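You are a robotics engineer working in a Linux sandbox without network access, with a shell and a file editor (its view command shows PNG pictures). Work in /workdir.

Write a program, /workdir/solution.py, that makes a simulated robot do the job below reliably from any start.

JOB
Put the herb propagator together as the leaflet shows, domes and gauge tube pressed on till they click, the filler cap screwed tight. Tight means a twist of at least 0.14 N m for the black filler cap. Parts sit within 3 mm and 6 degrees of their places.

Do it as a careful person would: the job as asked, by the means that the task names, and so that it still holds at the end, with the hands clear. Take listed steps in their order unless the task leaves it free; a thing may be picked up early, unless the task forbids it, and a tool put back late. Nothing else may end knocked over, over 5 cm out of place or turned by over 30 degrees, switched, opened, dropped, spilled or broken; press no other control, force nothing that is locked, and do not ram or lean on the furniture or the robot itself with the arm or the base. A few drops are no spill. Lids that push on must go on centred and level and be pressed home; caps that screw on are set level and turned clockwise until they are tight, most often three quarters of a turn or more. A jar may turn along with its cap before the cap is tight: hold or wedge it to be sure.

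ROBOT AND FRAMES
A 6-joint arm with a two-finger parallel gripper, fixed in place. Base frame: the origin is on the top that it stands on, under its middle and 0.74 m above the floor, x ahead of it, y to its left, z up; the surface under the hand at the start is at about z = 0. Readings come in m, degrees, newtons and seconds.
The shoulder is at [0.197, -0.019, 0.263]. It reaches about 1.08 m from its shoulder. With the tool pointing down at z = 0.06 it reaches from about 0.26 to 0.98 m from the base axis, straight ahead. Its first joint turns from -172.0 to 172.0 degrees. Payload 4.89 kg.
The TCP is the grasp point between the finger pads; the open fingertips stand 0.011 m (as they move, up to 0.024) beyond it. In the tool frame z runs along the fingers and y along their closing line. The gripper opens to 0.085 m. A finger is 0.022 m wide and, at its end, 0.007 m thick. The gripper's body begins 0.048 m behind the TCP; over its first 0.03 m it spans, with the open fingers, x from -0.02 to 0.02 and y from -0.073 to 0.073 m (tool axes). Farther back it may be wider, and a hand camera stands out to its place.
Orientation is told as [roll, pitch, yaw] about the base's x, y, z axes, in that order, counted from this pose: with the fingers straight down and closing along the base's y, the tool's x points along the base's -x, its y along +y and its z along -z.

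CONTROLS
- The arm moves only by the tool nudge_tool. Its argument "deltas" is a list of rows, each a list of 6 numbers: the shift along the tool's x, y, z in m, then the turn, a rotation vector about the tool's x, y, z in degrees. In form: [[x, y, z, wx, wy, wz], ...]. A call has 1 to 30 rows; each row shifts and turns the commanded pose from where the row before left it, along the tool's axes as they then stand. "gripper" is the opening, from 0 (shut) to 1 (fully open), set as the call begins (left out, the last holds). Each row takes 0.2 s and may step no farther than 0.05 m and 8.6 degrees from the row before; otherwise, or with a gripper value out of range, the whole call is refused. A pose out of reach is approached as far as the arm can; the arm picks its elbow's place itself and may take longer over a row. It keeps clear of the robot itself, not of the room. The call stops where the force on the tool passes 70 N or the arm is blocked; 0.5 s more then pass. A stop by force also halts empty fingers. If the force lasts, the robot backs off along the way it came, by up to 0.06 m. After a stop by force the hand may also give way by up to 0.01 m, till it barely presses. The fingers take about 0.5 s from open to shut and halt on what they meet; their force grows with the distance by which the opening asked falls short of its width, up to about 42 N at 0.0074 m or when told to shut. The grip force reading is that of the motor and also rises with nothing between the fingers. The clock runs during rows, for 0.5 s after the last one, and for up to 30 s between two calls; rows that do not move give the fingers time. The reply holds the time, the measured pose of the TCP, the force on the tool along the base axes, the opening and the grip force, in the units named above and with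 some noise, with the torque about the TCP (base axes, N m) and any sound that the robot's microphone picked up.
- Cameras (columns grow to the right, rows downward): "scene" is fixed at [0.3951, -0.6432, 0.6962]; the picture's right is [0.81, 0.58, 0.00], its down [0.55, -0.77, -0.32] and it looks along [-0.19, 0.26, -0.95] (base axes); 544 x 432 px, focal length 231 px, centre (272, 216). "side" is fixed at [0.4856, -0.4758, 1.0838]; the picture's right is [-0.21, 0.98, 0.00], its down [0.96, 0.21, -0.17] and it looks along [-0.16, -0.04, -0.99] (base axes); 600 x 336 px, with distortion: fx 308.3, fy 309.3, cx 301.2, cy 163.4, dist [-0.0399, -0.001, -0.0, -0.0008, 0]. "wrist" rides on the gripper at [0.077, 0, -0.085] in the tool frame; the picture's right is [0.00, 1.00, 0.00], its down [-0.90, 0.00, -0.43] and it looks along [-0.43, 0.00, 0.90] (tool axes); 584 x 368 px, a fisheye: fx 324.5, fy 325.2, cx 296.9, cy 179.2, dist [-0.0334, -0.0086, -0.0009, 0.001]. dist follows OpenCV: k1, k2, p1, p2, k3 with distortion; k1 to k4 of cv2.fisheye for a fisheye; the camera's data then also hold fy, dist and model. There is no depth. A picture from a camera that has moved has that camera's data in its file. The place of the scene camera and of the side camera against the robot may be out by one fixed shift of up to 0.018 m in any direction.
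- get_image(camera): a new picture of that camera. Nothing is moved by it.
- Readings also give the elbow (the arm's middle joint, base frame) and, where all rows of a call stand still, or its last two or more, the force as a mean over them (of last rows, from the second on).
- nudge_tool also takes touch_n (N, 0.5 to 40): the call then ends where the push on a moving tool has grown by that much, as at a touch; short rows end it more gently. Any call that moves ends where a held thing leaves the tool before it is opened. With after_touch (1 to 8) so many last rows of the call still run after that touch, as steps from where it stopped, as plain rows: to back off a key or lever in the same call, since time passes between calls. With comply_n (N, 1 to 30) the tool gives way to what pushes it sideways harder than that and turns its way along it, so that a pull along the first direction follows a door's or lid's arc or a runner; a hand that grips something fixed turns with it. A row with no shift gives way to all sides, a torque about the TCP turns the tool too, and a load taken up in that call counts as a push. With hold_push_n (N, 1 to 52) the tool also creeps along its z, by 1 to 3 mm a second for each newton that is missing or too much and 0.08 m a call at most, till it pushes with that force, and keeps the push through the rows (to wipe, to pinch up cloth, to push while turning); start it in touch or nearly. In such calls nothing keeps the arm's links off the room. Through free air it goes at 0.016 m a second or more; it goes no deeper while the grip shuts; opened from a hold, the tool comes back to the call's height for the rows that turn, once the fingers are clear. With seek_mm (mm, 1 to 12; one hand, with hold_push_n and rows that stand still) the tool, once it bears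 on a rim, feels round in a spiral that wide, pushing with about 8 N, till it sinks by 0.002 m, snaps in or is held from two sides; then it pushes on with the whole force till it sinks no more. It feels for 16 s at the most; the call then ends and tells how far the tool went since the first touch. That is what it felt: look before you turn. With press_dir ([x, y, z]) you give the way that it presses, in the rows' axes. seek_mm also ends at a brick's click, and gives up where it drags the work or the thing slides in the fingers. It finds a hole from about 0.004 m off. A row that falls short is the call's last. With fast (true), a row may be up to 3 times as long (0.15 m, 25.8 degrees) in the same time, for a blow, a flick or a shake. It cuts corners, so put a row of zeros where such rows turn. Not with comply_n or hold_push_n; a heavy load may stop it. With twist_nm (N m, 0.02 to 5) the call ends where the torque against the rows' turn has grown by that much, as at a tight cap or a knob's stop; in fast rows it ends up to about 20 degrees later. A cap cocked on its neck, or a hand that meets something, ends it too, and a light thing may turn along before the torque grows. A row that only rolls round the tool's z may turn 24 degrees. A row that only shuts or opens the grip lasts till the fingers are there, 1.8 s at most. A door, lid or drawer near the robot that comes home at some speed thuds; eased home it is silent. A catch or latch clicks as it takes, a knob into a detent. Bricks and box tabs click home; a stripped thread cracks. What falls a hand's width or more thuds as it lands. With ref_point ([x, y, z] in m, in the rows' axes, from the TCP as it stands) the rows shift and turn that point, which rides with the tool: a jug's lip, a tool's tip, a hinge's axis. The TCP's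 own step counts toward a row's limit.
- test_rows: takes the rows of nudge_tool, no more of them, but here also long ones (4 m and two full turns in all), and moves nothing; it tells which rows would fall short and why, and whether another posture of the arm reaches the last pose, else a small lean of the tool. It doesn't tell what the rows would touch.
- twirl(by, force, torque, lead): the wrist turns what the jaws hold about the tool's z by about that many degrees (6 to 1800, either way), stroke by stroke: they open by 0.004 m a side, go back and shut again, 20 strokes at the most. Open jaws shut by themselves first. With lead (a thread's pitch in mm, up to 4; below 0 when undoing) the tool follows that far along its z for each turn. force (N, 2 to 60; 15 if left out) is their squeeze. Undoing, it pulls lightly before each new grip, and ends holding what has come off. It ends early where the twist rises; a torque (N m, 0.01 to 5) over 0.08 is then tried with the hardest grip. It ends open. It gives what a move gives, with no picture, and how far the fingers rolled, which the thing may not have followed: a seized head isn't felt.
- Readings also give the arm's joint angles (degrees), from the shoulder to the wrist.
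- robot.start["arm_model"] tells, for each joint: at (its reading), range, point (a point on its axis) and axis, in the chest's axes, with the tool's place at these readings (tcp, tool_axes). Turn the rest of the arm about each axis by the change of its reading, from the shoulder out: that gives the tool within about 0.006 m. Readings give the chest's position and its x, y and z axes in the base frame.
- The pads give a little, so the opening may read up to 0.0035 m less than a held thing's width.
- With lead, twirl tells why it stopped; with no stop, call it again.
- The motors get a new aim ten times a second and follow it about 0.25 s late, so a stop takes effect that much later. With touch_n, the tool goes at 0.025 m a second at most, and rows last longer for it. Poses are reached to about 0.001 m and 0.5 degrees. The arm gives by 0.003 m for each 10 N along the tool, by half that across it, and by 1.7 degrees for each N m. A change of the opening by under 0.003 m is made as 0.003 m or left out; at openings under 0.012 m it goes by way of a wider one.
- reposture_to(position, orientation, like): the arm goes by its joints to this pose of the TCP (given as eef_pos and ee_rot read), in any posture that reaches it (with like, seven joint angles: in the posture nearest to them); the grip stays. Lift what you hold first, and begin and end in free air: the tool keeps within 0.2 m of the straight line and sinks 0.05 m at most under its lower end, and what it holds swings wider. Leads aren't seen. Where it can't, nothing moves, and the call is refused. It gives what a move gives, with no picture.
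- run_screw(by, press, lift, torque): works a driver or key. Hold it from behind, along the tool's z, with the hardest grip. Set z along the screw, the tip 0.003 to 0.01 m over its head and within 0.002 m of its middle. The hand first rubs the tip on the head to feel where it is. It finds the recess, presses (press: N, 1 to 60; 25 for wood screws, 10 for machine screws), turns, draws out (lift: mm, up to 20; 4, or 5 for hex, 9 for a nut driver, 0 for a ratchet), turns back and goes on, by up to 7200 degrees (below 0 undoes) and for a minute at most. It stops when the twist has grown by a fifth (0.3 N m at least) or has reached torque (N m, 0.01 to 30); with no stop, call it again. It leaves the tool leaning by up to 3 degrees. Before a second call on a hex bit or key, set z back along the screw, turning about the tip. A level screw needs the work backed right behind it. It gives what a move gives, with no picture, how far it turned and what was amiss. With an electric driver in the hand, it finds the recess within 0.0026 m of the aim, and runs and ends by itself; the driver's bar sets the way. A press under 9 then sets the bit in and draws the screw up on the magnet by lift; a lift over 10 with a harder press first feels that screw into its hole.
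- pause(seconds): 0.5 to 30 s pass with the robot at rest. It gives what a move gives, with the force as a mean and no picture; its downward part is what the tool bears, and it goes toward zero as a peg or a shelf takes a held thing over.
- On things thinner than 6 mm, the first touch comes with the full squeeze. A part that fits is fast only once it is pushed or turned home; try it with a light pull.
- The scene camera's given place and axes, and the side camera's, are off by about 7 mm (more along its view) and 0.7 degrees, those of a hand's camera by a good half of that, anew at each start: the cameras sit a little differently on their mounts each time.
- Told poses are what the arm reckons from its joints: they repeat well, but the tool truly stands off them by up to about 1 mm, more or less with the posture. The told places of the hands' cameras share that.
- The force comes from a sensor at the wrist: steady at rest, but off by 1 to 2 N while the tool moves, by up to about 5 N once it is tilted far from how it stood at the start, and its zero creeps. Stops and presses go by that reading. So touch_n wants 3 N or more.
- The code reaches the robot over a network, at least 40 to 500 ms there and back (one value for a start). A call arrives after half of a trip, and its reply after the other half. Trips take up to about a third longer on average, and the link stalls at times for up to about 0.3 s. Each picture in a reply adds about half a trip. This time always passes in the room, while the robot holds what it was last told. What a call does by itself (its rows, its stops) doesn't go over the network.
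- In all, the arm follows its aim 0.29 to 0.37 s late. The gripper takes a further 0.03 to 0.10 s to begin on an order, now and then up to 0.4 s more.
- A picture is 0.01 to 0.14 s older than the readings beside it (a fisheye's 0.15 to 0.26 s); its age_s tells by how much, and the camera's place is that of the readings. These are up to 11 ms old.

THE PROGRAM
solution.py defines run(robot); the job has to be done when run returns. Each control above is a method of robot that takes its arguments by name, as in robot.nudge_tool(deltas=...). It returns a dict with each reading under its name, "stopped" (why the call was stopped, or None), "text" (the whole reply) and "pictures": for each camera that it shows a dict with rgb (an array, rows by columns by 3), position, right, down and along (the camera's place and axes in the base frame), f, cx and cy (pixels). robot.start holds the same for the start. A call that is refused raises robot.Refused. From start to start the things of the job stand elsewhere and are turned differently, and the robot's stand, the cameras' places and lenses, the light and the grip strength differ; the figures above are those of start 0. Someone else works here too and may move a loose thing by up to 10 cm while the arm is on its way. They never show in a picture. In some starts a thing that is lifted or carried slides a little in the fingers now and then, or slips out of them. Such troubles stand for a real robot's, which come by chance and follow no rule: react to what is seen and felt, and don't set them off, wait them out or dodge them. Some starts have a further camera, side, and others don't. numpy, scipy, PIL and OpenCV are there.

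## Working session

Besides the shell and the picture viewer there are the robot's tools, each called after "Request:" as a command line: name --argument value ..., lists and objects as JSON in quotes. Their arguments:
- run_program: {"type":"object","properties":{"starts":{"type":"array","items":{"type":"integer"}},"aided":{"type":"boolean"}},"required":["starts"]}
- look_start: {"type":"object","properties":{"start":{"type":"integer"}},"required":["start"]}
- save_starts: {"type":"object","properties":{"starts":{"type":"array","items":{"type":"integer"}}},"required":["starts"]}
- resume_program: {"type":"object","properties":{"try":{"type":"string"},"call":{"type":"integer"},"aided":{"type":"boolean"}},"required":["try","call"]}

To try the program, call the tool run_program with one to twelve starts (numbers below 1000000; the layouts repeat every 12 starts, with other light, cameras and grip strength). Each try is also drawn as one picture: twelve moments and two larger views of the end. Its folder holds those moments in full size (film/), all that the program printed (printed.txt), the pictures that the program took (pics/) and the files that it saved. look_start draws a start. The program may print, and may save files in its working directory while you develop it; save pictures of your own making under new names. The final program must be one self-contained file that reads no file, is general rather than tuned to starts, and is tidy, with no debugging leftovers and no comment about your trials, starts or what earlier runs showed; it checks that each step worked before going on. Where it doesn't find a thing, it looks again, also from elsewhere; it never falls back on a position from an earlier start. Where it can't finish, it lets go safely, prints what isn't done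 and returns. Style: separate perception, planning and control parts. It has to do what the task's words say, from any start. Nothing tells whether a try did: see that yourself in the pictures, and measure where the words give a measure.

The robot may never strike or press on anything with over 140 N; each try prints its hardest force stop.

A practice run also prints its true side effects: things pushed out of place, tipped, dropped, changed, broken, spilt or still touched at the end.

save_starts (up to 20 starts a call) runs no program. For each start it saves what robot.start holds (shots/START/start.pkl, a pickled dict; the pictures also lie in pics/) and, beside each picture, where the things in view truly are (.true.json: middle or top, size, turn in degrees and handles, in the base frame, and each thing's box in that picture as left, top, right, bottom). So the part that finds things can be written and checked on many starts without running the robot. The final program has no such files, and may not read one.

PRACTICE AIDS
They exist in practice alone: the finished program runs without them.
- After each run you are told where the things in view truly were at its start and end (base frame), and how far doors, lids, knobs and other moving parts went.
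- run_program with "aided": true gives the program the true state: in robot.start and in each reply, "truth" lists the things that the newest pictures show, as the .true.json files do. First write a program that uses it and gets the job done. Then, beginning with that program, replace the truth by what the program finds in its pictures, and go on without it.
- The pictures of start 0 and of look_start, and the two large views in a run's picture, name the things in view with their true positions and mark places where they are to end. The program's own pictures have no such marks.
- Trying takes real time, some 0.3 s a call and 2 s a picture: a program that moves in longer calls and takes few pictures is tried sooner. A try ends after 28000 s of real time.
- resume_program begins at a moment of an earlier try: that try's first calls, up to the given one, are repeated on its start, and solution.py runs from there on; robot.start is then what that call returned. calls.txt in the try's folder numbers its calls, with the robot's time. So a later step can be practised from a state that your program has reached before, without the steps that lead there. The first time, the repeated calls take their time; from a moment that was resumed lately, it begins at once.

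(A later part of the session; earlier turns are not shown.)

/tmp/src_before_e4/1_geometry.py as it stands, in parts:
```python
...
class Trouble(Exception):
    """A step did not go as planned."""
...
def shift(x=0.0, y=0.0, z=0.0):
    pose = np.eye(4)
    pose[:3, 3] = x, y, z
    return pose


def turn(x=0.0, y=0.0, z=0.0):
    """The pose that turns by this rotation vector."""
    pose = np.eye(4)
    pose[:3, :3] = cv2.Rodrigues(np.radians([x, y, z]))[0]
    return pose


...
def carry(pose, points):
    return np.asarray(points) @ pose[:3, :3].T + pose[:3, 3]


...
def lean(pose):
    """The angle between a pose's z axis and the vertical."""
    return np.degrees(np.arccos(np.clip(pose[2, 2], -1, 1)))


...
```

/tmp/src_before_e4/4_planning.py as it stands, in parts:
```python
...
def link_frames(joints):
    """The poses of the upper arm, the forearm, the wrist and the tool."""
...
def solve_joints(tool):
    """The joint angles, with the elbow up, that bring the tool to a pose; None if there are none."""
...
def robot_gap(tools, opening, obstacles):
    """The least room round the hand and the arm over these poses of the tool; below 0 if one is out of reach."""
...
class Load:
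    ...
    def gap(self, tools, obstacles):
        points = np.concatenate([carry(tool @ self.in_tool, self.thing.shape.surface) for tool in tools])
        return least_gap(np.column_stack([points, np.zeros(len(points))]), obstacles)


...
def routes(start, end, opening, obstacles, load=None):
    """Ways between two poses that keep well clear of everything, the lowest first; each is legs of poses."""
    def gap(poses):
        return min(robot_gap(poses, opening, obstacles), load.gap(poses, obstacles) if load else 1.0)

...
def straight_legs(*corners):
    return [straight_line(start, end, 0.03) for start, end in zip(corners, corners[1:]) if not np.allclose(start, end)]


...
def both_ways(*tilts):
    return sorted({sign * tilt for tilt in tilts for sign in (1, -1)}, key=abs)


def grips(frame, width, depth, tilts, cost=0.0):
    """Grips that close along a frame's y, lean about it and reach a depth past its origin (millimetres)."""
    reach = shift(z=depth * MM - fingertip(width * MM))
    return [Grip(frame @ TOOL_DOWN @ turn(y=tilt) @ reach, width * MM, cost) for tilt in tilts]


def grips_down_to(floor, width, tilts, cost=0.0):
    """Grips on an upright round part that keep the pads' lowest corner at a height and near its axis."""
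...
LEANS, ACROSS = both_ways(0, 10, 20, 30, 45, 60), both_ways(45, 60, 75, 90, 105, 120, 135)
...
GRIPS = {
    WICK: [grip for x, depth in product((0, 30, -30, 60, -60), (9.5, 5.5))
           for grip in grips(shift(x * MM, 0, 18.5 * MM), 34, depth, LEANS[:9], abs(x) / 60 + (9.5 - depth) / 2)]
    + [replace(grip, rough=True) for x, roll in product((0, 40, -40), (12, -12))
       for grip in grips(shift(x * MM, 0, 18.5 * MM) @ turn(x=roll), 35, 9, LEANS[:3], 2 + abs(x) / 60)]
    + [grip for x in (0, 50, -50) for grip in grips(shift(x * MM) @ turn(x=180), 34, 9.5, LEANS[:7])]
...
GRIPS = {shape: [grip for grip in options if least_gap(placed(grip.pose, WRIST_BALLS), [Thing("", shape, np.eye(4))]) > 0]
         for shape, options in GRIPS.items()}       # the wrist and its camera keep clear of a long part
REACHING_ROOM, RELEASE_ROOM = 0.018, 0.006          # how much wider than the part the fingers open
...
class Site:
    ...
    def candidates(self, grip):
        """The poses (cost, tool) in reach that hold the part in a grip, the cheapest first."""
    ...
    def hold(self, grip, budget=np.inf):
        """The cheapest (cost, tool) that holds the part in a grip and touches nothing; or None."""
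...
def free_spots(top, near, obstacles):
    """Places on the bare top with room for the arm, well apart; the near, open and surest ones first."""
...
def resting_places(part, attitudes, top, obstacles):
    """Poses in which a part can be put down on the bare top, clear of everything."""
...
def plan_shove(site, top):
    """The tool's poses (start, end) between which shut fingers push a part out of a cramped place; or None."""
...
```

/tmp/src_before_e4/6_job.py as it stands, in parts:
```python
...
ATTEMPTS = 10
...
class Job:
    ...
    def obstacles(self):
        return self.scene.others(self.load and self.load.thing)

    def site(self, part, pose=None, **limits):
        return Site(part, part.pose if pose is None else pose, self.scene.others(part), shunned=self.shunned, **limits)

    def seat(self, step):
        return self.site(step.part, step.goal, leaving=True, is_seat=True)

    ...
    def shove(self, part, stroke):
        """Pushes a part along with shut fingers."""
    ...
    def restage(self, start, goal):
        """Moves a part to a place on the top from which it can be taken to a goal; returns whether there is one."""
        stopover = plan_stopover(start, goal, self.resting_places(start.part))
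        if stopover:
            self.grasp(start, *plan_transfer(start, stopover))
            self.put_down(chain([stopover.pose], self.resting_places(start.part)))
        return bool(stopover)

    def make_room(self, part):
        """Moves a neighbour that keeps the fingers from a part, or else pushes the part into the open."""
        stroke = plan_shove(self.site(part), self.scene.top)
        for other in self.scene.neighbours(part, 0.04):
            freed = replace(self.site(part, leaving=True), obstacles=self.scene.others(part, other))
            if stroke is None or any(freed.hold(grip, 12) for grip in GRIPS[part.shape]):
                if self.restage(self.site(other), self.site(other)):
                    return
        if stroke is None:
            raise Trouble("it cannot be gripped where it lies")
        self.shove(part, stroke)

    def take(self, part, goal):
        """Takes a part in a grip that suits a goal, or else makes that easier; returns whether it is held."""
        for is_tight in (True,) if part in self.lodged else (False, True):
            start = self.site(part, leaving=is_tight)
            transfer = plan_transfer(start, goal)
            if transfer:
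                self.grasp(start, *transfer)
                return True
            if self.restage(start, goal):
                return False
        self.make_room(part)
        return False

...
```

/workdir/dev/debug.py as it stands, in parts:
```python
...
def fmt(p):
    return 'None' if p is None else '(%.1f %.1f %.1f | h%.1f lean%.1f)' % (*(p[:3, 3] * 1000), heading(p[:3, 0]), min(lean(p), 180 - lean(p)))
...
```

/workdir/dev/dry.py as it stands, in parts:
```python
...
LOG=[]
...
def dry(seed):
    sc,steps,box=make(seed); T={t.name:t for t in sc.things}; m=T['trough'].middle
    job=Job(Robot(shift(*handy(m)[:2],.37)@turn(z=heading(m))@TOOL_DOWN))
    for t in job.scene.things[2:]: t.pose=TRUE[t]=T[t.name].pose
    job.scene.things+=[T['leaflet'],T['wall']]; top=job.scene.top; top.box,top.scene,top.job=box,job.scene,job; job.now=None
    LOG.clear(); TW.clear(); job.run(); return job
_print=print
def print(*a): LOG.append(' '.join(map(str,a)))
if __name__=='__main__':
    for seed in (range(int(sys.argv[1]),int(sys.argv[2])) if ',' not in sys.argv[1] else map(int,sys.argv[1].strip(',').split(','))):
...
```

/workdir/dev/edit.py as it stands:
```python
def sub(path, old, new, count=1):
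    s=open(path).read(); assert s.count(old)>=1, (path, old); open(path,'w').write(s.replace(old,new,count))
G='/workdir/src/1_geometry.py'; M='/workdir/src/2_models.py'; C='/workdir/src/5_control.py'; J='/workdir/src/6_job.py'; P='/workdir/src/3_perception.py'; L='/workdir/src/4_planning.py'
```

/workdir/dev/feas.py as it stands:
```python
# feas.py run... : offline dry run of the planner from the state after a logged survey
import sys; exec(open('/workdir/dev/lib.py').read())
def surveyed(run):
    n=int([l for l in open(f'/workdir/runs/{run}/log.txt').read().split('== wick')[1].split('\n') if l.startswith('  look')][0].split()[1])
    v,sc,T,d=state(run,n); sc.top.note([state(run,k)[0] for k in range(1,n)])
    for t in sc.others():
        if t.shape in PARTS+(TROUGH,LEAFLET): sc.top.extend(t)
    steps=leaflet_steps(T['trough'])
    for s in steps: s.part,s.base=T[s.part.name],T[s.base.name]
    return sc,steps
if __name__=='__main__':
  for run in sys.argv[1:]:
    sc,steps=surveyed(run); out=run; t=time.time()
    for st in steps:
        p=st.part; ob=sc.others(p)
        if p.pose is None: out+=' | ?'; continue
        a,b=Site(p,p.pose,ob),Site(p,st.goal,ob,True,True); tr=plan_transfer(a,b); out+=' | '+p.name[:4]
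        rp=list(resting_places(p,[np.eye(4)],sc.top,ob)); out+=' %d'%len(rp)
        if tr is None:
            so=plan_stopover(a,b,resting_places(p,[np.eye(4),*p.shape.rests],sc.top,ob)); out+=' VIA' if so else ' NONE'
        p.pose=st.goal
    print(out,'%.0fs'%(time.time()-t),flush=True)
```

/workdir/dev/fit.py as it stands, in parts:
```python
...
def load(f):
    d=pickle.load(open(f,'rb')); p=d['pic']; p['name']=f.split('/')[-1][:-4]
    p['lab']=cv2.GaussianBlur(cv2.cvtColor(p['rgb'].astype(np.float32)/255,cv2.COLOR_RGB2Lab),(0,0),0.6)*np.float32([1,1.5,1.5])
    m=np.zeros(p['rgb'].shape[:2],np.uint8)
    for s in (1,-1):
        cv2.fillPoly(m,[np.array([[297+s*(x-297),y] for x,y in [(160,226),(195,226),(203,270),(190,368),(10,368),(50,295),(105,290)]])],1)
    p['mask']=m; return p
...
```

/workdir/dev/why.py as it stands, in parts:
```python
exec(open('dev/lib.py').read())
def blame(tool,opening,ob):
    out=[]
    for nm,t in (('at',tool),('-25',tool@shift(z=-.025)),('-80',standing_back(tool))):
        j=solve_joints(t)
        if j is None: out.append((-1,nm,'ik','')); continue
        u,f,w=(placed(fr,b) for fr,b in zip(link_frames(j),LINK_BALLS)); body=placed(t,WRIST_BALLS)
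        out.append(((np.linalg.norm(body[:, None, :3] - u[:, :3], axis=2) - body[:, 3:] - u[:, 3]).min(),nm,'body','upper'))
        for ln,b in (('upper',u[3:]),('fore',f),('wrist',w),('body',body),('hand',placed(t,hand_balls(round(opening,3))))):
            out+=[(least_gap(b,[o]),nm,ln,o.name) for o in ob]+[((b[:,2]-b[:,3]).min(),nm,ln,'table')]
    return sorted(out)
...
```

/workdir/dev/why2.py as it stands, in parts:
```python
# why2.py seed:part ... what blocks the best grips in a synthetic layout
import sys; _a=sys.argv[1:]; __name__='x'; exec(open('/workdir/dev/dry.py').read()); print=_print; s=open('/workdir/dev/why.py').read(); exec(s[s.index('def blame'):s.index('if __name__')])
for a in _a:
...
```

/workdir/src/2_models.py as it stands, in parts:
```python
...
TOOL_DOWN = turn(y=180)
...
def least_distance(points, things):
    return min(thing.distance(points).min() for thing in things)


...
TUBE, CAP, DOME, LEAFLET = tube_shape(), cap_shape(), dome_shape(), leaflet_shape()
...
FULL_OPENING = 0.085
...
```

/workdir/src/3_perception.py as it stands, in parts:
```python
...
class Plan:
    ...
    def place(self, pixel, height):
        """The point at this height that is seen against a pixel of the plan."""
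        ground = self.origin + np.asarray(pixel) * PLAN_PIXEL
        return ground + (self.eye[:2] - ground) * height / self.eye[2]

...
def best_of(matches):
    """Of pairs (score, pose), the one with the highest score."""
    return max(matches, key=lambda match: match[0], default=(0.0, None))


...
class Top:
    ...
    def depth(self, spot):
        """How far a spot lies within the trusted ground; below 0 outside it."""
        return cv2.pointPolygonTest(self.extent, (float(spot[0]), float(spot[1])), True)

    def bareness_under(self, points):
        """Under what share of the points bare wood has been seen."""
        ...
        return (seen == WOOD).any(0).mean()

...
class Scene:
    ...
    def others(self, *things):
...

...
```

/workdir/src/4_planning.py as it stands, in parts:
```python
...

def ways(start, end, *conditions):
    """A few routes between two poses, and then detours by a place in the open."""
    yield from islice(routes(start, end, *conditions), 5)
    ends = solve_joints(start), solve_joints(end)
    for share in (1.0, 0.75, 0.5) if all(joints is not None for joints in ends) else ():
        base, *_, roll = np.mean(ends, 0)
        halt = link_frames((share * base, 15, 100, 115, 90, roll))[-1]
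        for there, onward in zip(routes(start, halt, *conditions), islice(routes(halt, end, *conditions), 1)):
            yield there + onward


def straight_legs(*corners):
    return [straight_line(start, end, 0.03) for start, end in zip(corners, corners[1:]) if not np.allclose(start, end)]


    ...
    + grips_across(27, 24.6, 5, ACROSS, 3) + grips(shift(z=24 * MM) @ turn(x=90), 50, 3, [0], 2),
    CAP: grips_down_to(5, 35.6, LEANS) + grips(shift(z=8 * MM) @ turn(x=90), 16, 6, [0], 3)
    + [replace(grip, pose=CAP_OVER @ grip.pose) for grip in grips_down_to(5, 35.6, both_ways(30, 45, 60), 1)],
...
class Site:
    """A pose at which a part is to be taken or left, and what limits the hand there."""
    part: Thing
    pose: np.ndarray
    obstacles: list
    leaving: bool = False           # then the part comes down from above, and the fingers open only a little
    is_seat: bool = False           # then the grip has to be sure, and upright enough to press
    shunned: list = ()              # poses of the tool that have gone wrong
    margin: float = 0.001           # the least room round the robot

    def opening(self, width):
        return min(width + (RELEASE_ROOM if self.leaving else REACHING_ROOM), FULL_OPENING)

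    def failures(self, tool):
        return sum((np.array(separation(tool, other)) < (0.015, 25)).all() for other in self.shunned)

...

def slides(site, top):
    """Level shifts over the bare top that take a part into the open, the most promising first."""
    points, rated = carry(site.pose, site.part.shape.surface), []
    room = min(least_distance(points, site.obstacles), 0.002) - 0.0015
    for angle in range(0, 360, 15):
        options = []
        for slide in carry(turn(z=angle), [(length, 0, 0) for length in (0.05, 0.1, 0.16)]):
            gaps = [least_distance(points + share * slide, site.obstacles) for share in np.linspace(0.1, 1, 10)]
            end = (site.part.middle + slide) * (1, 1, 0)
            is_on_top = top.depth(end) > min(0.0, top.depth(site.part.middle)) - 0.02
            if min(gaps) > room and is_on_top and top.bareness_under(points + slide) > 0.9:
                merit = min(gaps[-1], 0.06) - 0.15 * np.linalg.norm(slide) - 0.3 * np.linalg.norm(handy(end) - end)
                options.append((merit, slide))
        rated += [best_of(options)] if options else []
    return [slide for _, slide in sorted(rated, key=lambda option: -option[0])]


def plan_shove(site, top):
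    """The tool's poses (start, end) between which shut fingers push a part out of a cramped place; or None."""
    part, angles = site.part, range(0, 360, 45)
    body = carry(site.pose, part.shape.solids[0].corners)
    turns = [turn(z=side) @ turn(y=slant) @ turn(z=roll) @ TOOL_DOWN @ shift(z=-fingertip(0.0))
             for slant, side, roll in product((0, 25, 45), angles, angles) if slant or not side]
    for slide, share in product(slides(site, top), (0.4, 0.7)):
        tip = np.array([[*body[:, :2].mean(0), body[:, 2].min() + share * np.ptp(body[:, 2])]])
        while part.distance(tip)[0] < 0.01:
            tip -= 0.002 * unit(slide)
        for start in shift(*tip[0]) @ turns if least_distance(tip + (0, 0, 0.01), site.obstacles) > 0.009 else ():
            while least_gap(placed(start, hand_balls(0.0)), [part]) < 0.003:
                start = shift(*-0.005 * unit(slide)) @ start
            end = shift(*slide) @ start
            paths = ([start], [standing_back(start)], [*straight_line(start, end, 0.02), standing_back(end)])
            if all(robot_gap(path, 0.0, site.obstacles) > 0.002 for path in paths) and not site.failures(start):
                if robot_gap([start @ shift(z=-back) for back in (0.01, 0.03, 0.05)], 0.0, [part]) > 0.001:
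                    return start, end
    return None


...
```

```bash
cd /workdir; cat > /tmp/e6.py <<'E'
from edit import *
s=open(J).read(); a=s.index('    def make_room('); b=s.index('    def take(')
s=s[:a]+'''    def make_room(self, part):
        """Moves a neighbour that keeps the hand from a part, or else pushes the part into the open."""
        def move_one_of(others):
            return any(self.restage(site, site) for site in map(self.site, others))

        neighbours = self.scene.neighbours(part, 0.13)
        if not move_one_of(other for other in neighbours if is_in_way(other, self.site(part, leaving=True))):
            stroke = plan_shove(self.site(part), self.scene.top)
            if stroke:
                self.shove(part, stroke)
            elif not move_one_of(neighbours):
                raise Trouble("it cannot be gripped where it lies")

'''+s[b:]
open(J,'w').write(s)
sub(L,'''def slides(''','''def is_in_way(other, site):
    """Whether another thing keeps the hand from a grip that it could otherwise take at a site."""
    freed = replace(site, obstacles=[thing for thing in site.obstacles if thing is not other])
    return any(freed.hold(grip, 20) and not site.hold(grip, 20) for grip in GRIPS[site.part.shape])


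def slides(''')
sub(L,'product((0, 25, 45), angles, angles)','product((0, 25, 45, 65), angles, angles)')
sub(L,'''    CAP: grips_down_to(5, 35.6, LEANS) + grips(''','''    CAP: grips_down_to(5, 35.6, LEANS + both_ways(68, 75)) + grips(''')
E
PYTHONPATH=dev python3 /tmp/e6.py; export OMP_NUM_THREADS=1 OPENBLAS_NUM_THREADS=1; (timeout 570 python3 dev/dry.py 80,164,175,176,188,200 > /tmp/g1 2>&1 & timeout 570 python3 dev/dry.py 212,236,284,356,428,464 > /tmp/g2 2>&1; wait); cat /tmp/g1 /tmp/g2 | sed 's/; Stopped.*//' | cut -c1-220
```

```text
80 L8 FAIL 124s (-149.6 -359.9 12.3 | h59.5 lean90.0) SHOVE gauge tube; via d-blue pot; gauge tube: it cannot be gripped where it lies
164 L8 FAIL 121s (-91.4 -240.8 0.0 | h121.9 lean0.0) SHOVE gauge tube; via gauge tube; via d-blue pot; filler cap: it cannot be gripped where it lies
175 L7 FAIL 48s (-12.2 -250.7 0.0 | h28.8 lean0.0) filler cap: it cannot be gripped where it lies
176 L8 FAIL 84s (-119.4 -253.4 0.0 | h-33.5 lean0.0) via gauge tube; via d-blue pot; filler cap: it cannot be gripped where it lies
188 L8 OK 20s  via d-yellow pot
200 L8 OK 34s  via gauge tube; via d-yellow pot; via filler cap; SHOVE d-blue pot; via d-blue pot
212 L8 OK 63s  via gauge tube; via d-blue pot; via filler cap
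236 L8 OK 60s  via gauge tube; via d-yellow pot; via filler cap; via d-blue pot
284 L8 FAIL 88s (-201.0 -442.1 0.0 | h162.0 lean0.0) via gauge tube; via d-blue pot; filler cap: it cannot be gripped where it lies
356 L8 OK 43s  via gauge tube; via d-blue pot; via filler cap
428 L8 FAIL 130s (-127.0 -400.5 12.3 | h-26.2 lean90.0) SHOVE gauge tube; via d-blue pot; via d-yellow pot; via filler cap; gauge tube: it does not come to lie where it can be gripped; gauge tube: it cannot be gripped wh
464 L8 OK 32s  via gauge tube; via d-blue pot
```

```bash
cd /workdir && cat > dev/why3.py <<'E'
# why3.py seed ... : run dry, then say what blocks the part that failed
import sys; _a=sys.argv[1:]; __name__='x'; exec(open('/workdir/dev/dry.py').read()); s=open('/workdir/dev/why.py').read(); exec(s[s.index('def blame'):s.index('if __name__')]); ATTEMPTS=2
for a in _a:
    job=dry(int(a)); p=job.now; sc=job.scene; ob=sc.others(p); res=[]
    for i,g in enumerate(GRIPS[p.shape]):
        for lk in p.shape.likenesses:
            tool=p.pose@lk@g.pose
            if lean(tool@TOOL_DOWN)>80 or solve_joints(tool) is None: continue
            b=blame(tool,min(.085,g.width+RELEASE_ROOM),ob); res.append((b[0][0],i,fmt(tool),'b%.0f'%solve_joints(tool)[0],[(round(1000*x[0]),*x[1:]) for x in b[:3]]))
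    _print(a,p.name,fmt(p.pose),len(res),'slides',[(1000*x[:2]).round().tolist() for x in slides(job.site(p),sc.top)][:6],LOG[-2:-1])
    for r in sorted(res,key=lambda r:-r[0])[:3]: _print('   ',*r[1:],flush=True)
E
export OMP_NUM_THREADS=1 OPENBLAS_NUM_THREADS=1; (python3 dev/why3.py 80 164 175 > /tmp/g1 2>&1 & python3 dev/why3.py 176 284 428 > /tmp/g2 2>&1; wait); cat /tmp/g1 /tmp/g2 | sed "s/'//g;s/\.0\b//g"
```

```text
80 gauge tube (-162.6 -261.6 12.3 | h59.5 lean90) 36 slides [[-50, -87], [-26, -97], [-0, -100], [-35, -35], [13, -48], [25, -43]] [gauge tube: it cannot be gripped where it lies]
    29 (-136 -252.5 22.9 | h46.4 lean61.1) b-116 [(-10, at, hand, table), (-2, -25, fore, pole), (-1, at, fore, pole)]
    30 (-136 -252.5 22.9 | h-133.6 lean61.1) b-116 [(-10, at, hand, table), (-2, -25, fore, pole), (-1, at, fore, pole)]
    32 (-139.2 -258.4 23 | h32.9 lean64.3) b-120 [(-10, at, hand, table), (-8, at, fore, pole), (-5, -25, fore, pole)]
164 filler cap (-91.4 -240.8 0 | h121.9 lean0) 48 slides [[-0, -160], [-50, -87], [-26, -97], [26, -97], [-35, -35], [-43, -25]] [filler cap: it cannot be gripped where it lies]
    10 (-82 -249.6 26.1 | h136.9 lean60) b-108 [(-4, at, wrist, gauge tube), (0, -25, body, gauge tube), (3, -80, body, gauge tube)]
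    10 (-80 -246.9 26.1 | h151.9 lean60) b-105 [(-5, at, hand, stand), (2, -25, hand, stand), (5, at, fore, pole)]
    10 (-84.6 -251.8 26.1 | h121.9 lean60) b-113 [(-5, at, wrist, gauge tube), (-3, -25, body, gauge tube), (-1, -80, body, gauge tube)]
175 filler cap (-12.2 -250.7 0 | h28.8 lean0) 82 slides [[113, -113], [139, -80], [97, -26], [-25, 43], [-0, -160], [-13, 48]] [filler cap: it cannot be gripped where it lies]
    12 (1.3 -254.6 23.9 | h163.8 lean68) b-86 [(-6, at, body, table), (-5, -25, hand, stand), (-2, at, hand, leaflet)]
    10 (-1.1 -257.4 26.1 | h148.8 lean60) b-92 [(-8, at, hand, leaflet), (-6, -25, hand, leaflet), (6, at, hand, table)]
    12 (-0.2 -258 23.9 | h148.8 lean68) b-90 [(-9, at, hand, leaflet), (-6, -25, hand, leaflet), (-6, at, body, table)]
176 filler cap (-119.4 -253.4 0 | h-33.5 lean0) 46 slides [[-50, -87], [-71, -71], [-26, -97], [-87, -50], [-0, -100], [41, -155]] [filler cap: it cannot be gripped where it lies]
    10 (-110.8 -263.1 26.1 | h131.5 lean60) b-113 [(3, at, fore, pole), (5, -25, fore, pole), (6, at, hand, table)]
    10 (-108.6 -260.6 26.1 | h146.5 lean60) b-110 [(3, at, fore, pole), (6, at, hand, table), (7, at, body, table)]
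    12 (-107.7 -261.2 23.9 | h146.5 lean68) b-107 [(-6, at, body, table), (-2, at, wrist, dome of the yellow pot), (3, -25, body, table)]
284 filler cap (-201 -442.1 0 | h162 lean0) 62 slides [[-25, 43], [0, 50], [-13, 48], [13, 48], [87, 50], [71, 71]] [filler cap: it cannot be gripped where it lies]
    8 (-191.1 -440 29.2 | h12 lean45) b-121 [(-4, -80, fore, pole), (-2, at, hand, leaflet), (2, at, fore, stand)]
    7 (-191.1 -440 29.2 | h-168 lean45) b-121 [(-4, -80, fore, pole), (-2, at, hand, leaflet), (2, at, fore, stand)]
    12 (-187 -442.9 23.9 | h177 lean68) b-110 [(-9, at, hand, leaflet), (-8, at, fore, table), (-8, at, wrist, table)]
428 gauge tube (-78.7 -387.6 12.3 | h-26.2 lean90) 162 slides [[-50, 0], [-48, 13], [-43, 25], [-48, -13], [-35, 35], [-25, 43]] [gauge tube: it cannot be gripped where it lies]
    23 (-41 -400 33 | h145.3 lean33.2) b-105 [(-5, at, body, trough), (-3, -25, hand, trough), (-2, at, hand, trough)]
    25 (-56 -415.4 27.3 | h-15.5 lean46.9) b-115 [(-7, at, hand, table), (-6, at, body, trough), (-1, at, body, pot deck)]
    9 (-41.1 -400.8 30.1 | h145.3 lean33.2) b-105 [(-8, at, body, trough), (-4, -25, hand, trough), (-4, at, hand, trough)]
```

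```bash
cd /workdir && cat > /tmp/e7.py <<'E'
from edit import *
sub(L,'''    leaving: bool = False           # then the part comes down from above, and the fingers open only a little
''','''    leaving: bool = False           # then the part comes down from above
    is_tight: bool = False          # then, as in leaving, the fingers open only a little
''')
sub(L,'(RELEASE_ROOM if self.leaving else REACHING_ROOM)','(RELEASE_ROOM if self.leaving or self.is_tight else REACHING_ROOM)')
sub(J,'''        for is_tight in (True,) if part in self.lodged else (False, True):
            start = self.site(part, leaving=is_tight)
''','''        for is_tight in (False, True):
            start = self.site(part, leaving=part in self.lodged, is_tight=is_tight)
''')
sub(J,'is_in_way(other, self.site(part, leaving=True))','is_in_way(other, self.site(part, is_tight=True))')
s=open(L).read(); a=s.index('def slides('); b=s.index('def plan_shove(')
s=s[:a]+'''def slides(site, top):
    """Level shifts over the bare top that take a part into the open, the most promising first."""
    def remoteness(place):
        return min((np.linalg.norm(place[:2] - spot) for spot in spots), default=0.0)

    points, middle, rated = carry(site.pose, site.part.shape.surface), site.part.middle, []
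    spots = list(islice(free_spots(top, middle, site.obstacles), 20))
    room = min(least_distance(points, site.obstacles), 0.002) - 0.0015
    for angle in range(0, 360, 15):
        options = []
        for slide in carry(turn(z=angle), [(length, 0, 0) for length in (0.05, 0.1, 0.16)]):
            gaps = [least_distance(points + share * slide, site.obstacles) for share in np.linspace(0.1, 1, 10)]
            is_on_top = top.depth(middle + slide) > min(0.0, top.depth(middle)) - 0.02
            is_handier = remoteness(middle + slide) < max(remoteness(middle), 0.15)
            if min(gaps) > room and is_on_top and is_handier and top.bareness_under(points + slide) > 0.9:
                merit = min(gaps[-1], 0.06) - 0.15 * np.linalg.norm(slide) - 0.3 * remoteness(middle + slide)
                options.append((merit, slide))
        rated += [best_of(options)] if options else []
    return [slide for _, slide in sorted(rated, key=lambda option: -option[0])]


'''+s[b:]
open(L,'w').write(s)
E
PYTHONPATH=dev python3 /tmp/e7.py; sed -i 's/Site(p,st.goal,ob,True,True)/Site(p,st.goal,ob,leaving=True,is_seat=True)/' dev/feas.py
cat > /tmp/t4.py <<'E'
import sys; _a=sys.argv[1:]; __name__='x'; exec(open('/workdir/dev/dry.py').read()); ATTEMPTS=2
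old=Job.travel
def travel(s,pose,opening=FULL_OPENING,onward=()):
    r=old(s,pose,opening,onward)
    if not r:
        w=s.load.width if s.load else max(opening,s.arm.width); ob=s.obstacles()
        g=lambda p:'%.0f/%.0f'%(1000*robot_gap([p],w,ob),1000*s.load.gap([p],ob) if s.load else 999)
        _print('  NO WAY',fmt(s.arm.aim),solve_joints(s.arm.aim).round(),g(s.arm.aim),'->',fmt(pose),solve_joints(pose).round(),g(pose),'up',[g(shift(z=z)@s.arm.aim) for z in (.01,.03,.06,.1,.2)],[g(shift(z=z)@pose) for z in (.01,.03,.06,.1,.2)])
    return r
Job.travel=travel
for a in _a: dry(int(a)); _print(a,LOG[-3:])
E
export OMP_NUM_THREADS=1 OPENBLAS_NUM_THREADS=1; (timeout 570 python3 dev/dry.py 80,164,176,428,45,333 > /tmp/g1 2>&1 & python3 /tmp/t4.py 398 422 436 > /tmp/g2 2>&1; wait); cat /tmp/g1 | sed 's/; Stopped.*//' | cut -c1-220; cat /tmp/g2 | sed "s/'//g;s/\.0\b//g;s/\. / /g;s/  */ /g" | uniq | cut -c1-330
```

```text
80 L8 OK 33s  SHOVE gauge tube; via gauge tube; via d-yellow pot; via d-blue pot
164 L8 FAIL 67s (-91.4 -240.8 0.0 | h121.9 lean0.0) SHOVE gauge tube; via gauge tube; via d-blue pot; filler cap: it cannot be gripped where it lies
176 L8 FAIL 54s (-119.4 -253.4 0.0 | h-33.5 lean0.0) via gauge tube; via d-blue pot; filler cap: it cannot be gripped where it lies
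428 L8 FAIL 70s (-127.0 -400.5 12.3 | h-26.2 lean90.0) SHOVE gauge tube; via d-blue pot; via d-yellow pot; via filler cap; gauge tube: it does not come to lie where it can be gripped; gauge tube: it cannot be gripped whe
45 L9 FAIL 43s (-10.5 -903.7 0.0 | h-93.8 lean0.0) via pot deck; wick bar: it cannot be gripped where it lies
333 L9 FAIL 41s (-16.3 -868.7 0.0 | h68.0 lean0.0) via pot deck; wick bar: it cannot be gripped where it lies
 NO WAY (-165 325 32.4 | h-0 lean0) [105 23 141 165 90 -75.] 9/32 -> (97.5 580.1 108.2 | h-97.9 lean0) [ 73 28 109 137 90 -9.] 14/24 up [19/33, 19/41, 31/60, 37/67, -30/67] [14/33, 14/47, 14/73, 13/91, 37/90]
 NO WAY (-165 325 32.4 | h-0 lean0) [105 23 141 165 90 -75.] 9/32 -> (97.5 580.1 108.2 | h82.1 lean0) [ 73 28 109 137 90 171.] 14/24 up [19/33, 19/41, 31/60, 37/67, -30/67] [14/33, 14/47, 14/73, 13/91, 37/90]
 NO WAY (-165 325 32.4 | h-0 lean0) [105 23 141 165 90 -75.] 9/32 -> (97.5 580.1 108.2 | h-97.9 lean0) [ 73 28 109 137 90 -9.] 14/24 up [19/33, 19/41, 31/60, 37/67, -30/67] [14/33, 14/47, 14/73, 13/91, 37/90]
 NO WAY (-195 325 32.4 | h0 lean0) [109 25 139 163 90 -71.] 9/32 -> (101.6 609.8 108.2 | h-97.9 lean0) [ 73 31 104 135 90 -9.] 14/24 up [19/33, 19/41, 20/60, 31/67, -20/67] [14/33, 14/47, 14/73, 14/91, 12/90]
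 NO WAY (-195 325 32.4 | h0 lean0) [109 25 139 163 90 -71.] 9/32 -> (93.3 550.4 108.2 | h82.1 lean0) [ 72 25 114 139 90 170.] 14/24 up [19/33, 19/41, 20/60, 31/67, -20/67] [14/33, 14/47, 13/73, 12/91, 37/90]
 NO WAY (-195 325 32.4 | h0 lean0) [109 25 139 163 90 -71.] 9/32 -> (101.6 609.8 108.2 | h-97.9 lean0) [ 73 31 104 135 90 -9.] 14/24 up [19/33, 19/41, 20/60, 31/67, -20/67] [14/33, 14/47, 14/73, 14/91, 12/90]
398 [wick bar: it cannot be brought to its seat in this grip, wick bar: it cannot be brought to its seat in this grip, Stopped: the wick bar could not be fitted Not done: wick bar, float, pot deck, gauge tube, filler cap, orange pot, yellow pot, blue pot, dome of the orange pot, dome of the yellow pot, dome of the blue pot.]
 NO WAY (-163.4 301.3 32.4 | h-61.7 lean0) [106 22 145 167 90 -13.] 9/20 -> (168.3 494.5 108.2 | h-62.1 lean0) [ 62 21 122 142 90 -56.] 19/24 up [19/20, 37/20, 25/20, 29/20, -51/35] [19/33, 18/47, 17/73, 15/92, 37/90]
 NO WAY (-163.4 301.3 32.4 | h-61.7 lean0) [106 22 145 167 90 -13.] 9/20 -> (168.3 494.5 108.2 | h117.9 lean0) [ 62 21 122 142 90 124.] 19/24 up [19/20, 37/20, 25/20, 29/20, -51/35] [19/33, 18/47, 17/73, 15/92, 37/90]
 NO WAY (-163.4 301.3 32.4 | h-61.7 lean0) [106 22 145 167 90 -13.] 9/20 -> (168.3 494.5 108.2 | h-62.1 lean0) [ 62 21 122 142 90 -56.] 19/24 up [19/20, 37/20, 25/20, 29/20, -51/35] [19/33, 18/47, 17/73, 15/92, 37/90]
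 NO WAY (-177.6 327.7 32.4 | h-61.7 lean0) [107 24 140 164 90 -12.] 9/20 -> (154.3 521 108.2 | h-62.1 lean0) [ 65 23 118 141 90 -53.] 18/24 up [19/20, 26/20, 30/20, 37/20, -24/35] [18/33, 17/47, 16/73, 15/92, 12/90]
 NO WAY (-177.6 327.7 32.4 | h-61.7 lean0) [107 24 140 164 90 -12.] 9/20 -> (182.4 467.9 108.2 | h117.9 lean0) [ 59 18 126 144 90 121.] 20/24 up [19/20, 26/20, 30/20, 37/20, -24/35] [20/33, 19/47, 17/73, 15/92, 22/90]
 NO WAY (-177.6 327.7 32.4 | h-61.7 lean0) [107 24 140 164 90 -12.] 9/20 -> (154.3 521 108.2 | h-62.1 lean0) [ 65 23 118 141 90 -53.] 18/24 up [19/20, 26/20, 30/20, 37/20, -24/35] [18/33, 17/47, 16/73, 15/92, 12/90]
422 [wick bar: it cannot be brought to its seat in this grip, wick bar: it cannot be brought to its seat in this grip, Stopped: the wick bar could not be fitted Not done: wick bar, float, pot deck, gauge tube, filler cap, orange pot, yellow pot, blue pot, dome of the orange pot, dome of the yellow pot, dome of the blue pot.]
 NO WAY (42.5 -267 168 | h-0 lean14.5) [-111 -21 154 138 104 69.] 16/999 -> (23.5 -308.9 134.2 | h141.7 lean45) [-95 13 133 117 126 -47.] 24/999 up [16/999, 16/999, 16/999, 16/999, 16/999] [20/999, 31/999, 35/999, 37/999, 37/999]
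 NO WAY (42.5 -267 168 | h-0 lean14.5) [-111 -21 154 138 104 69.] 16/999 -> (23.5 -308.9 134.2 | h-38.3 lean45) [-95 13 133 117 126 133.] 24/999 up [16/999, 16/999, 16/999, 16/999, 16/999] [20/999, 31/999, 35/999, 37/999, 37/999]
436 [dome of the blue pot: there is no clear way to it, dome of the blue pot: there is no clear way to it, Stopped: the dome of the blue pot could not be fitted Not done: dome of the blue pot.]
```

```bash
cd /workdir && cat > /tmp/e8.py <<'E'
from edit import *
s=open(L).read(); a=s.index('def ways('); b=s.index('def straight_legs(')
s=s[:a]+'''def halts(start, end):
    """Poses for a detour: in the open, or where only the first joint has yet to turn or only it has turned."""
    first, last = solve_joints(start), solve_joints(end)
    if first is None or last is None:
        return []
    base, *_, roll = (first + last) / 2
    postures = [(share * base, 15, 100, 115, 90, roll) for share in (1.0, 0.75, 0.5)]
    corners = [(last[0], *first[1:]), (first[0], *last[1:])]
    return [link_frames(joints)[-1] for joints in postures] + [shift(z=0.1) @ link_frames(joints)[-1] for joints in corners]


def ways(start, end, *conditions):
    """A few routes between two poses, and then detours."""
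    yield from islice(routes(start, end, *conditions), 5)
    for halt in halts(start, end):
        for there, onward in zip(routes(start, halt, *conditions), islice(routes(halt, end, *conditions), 1)):
            yield there + onward


'''+s[b:]
open(L,'w').write(s)
E
PYTHONPATH=dev python3 /tmp/e8.py
cat > /tmp/t5.py <<'E'
import sys; _a=sys.argv[1:]; __name__='x'; exec(open('/workdir/dev/dry.py').read()); ATTEMPTS=1
job=dry(176); p=job.now; st=job.site(p,is_tight=True); goal=job.seat([s for s in job.steps if s.part is p][0])
for i,g in enumerate(GRIPS[CAP]):
    h=st.hold(g)
    if h: _print(i,h[0],fmt(h[1]))
g=GRIPS[CAP][10]
for c,t in st.candidates(g): _print('%.1f'%c,fmt(t),st.gap(t,g.width),robot_gap([t],g.width,st.obstacles),robot_gap([t],g.width+.006,st.obstacles))
_print(len(list(job.resting_places(p))))
E
export OMP_NUM_THREADS=1 OPENBLAS_NUM_THREADS=1; (timeout 570 python3 dev/dry.py 398,422,436,244,278 > /tmp/g1 2>&1 & python3 /tmp/t5.py > /tmp/g2 2>&1; wait); cat /tmp/g1 | sed 's/; Stopped.*//' | cut -c1-220; cat /tmp/g2
```

```text
398 L2 OK 16s  via wick bar; via gauge tube
422 L2 OK 22s  wick bar: it cannot be brought to its seat in this grip; via gauge tube
436 L4 OK 14s  via gauge tube
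244 L4 OK 15s  via gauge tube
278 L2 OK 18s  wick bar: it cannot be brought to its seat in this grip
7.0 (-116.8 -266.1 26.1 | h101.5 lean60.0) -0.022213887910525233 -0.022213887910525233 -0.022213887910525233
7.0 (-113.6 -265.0 26.1 | h116.5 lean60.0) -0.011999874524832567 -0.011999874524832567 -0.011999874524832567
7.0 (-110.8 -263.1 26.1 | h131.5 lean60.0) -1.0 -1.0 -1.0
7.1 (-108.6 -260.6 26.1 | h146.5 lean60.0) -1.0 0.0027213257191395918 0.0027213257191395918
7.2 (-107.1 -257.5 26.1 | h161.5 lean60.0) -0.019547381660134006 -0.019547381660134006 -0.019547381660134006
7.3 (-106.5 -254.2 26.1 | h176.5 lean60.0) -0.06427487225016751 -0.06427487225016751 -0.06427487225016751
81
```

```bash
cd /workdir && ls && ls src dev && wc -l src/*.py && cat dev/build.sh
```

```text
dev
pics
runs
shots
solution.py
src
start0
dev:
V7.pkl
V7b.pkl
a.png
ask.py
b.png
b1.py
base.py
bench.py
build.sh
c.png
cam.py
cases.txt
cls.py
col.py
crop.py
ctx.sh
d1.py
d2.py
d3.py
debug.py
dig.sh
drop.py
dry.py
edit.py
exp.py
f1.py
f2.py
f3.py
fails.sh
fake.py
feas.py
fit.py
hist.py
last_debug.py
lay0.pkl
lay1.pkl
lay10.pkl
lay11.pkl
lay2.pkl
lay3.pkl
lay4.pkl
lay5.pkl
lay6.pkl
lay7.pkl
lay8.pkl
lay9.pkl
leaf.py
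lib.py
m_scene.png
m_side.png
m_wrist.png
mech.py
mk.py
mkresume.py
mont.py
mt.py
open.py
ov.py
own.py
pk.py
plan_view.py
pole.py
probe.py
r.py
raw.py
sec.sh
shapefit.py
shv.py
shv2.py
src_040
stat1.py
stat2.py
state.py
surv.py
surv2.py
t.py
t2.py
t3.py
t4.py
t5.py
t6.py
tab.py
top.py
tri.py
var1.py
w1.py
why.py
why2.py
why3.py

src:
1_geometry.py
2_models.py
3_perception.py
4_planning.py
5_control.py
6_job.py
   174 src/1_geometry.py
   204 src/2_models.py
   656 src/3_perception.py
   517 src/4_planning.py
    98 src/5_control.py
   528 src/6_job.py
  2177 total
#!/bin/bash
cd /workdir; cat src/[1-6]_*.py > solution.py
for x in "$@"; do cat dev/$x.py >> solution.py; done
python3 -m py_compile solution.py && rm -rf __pycache__
```

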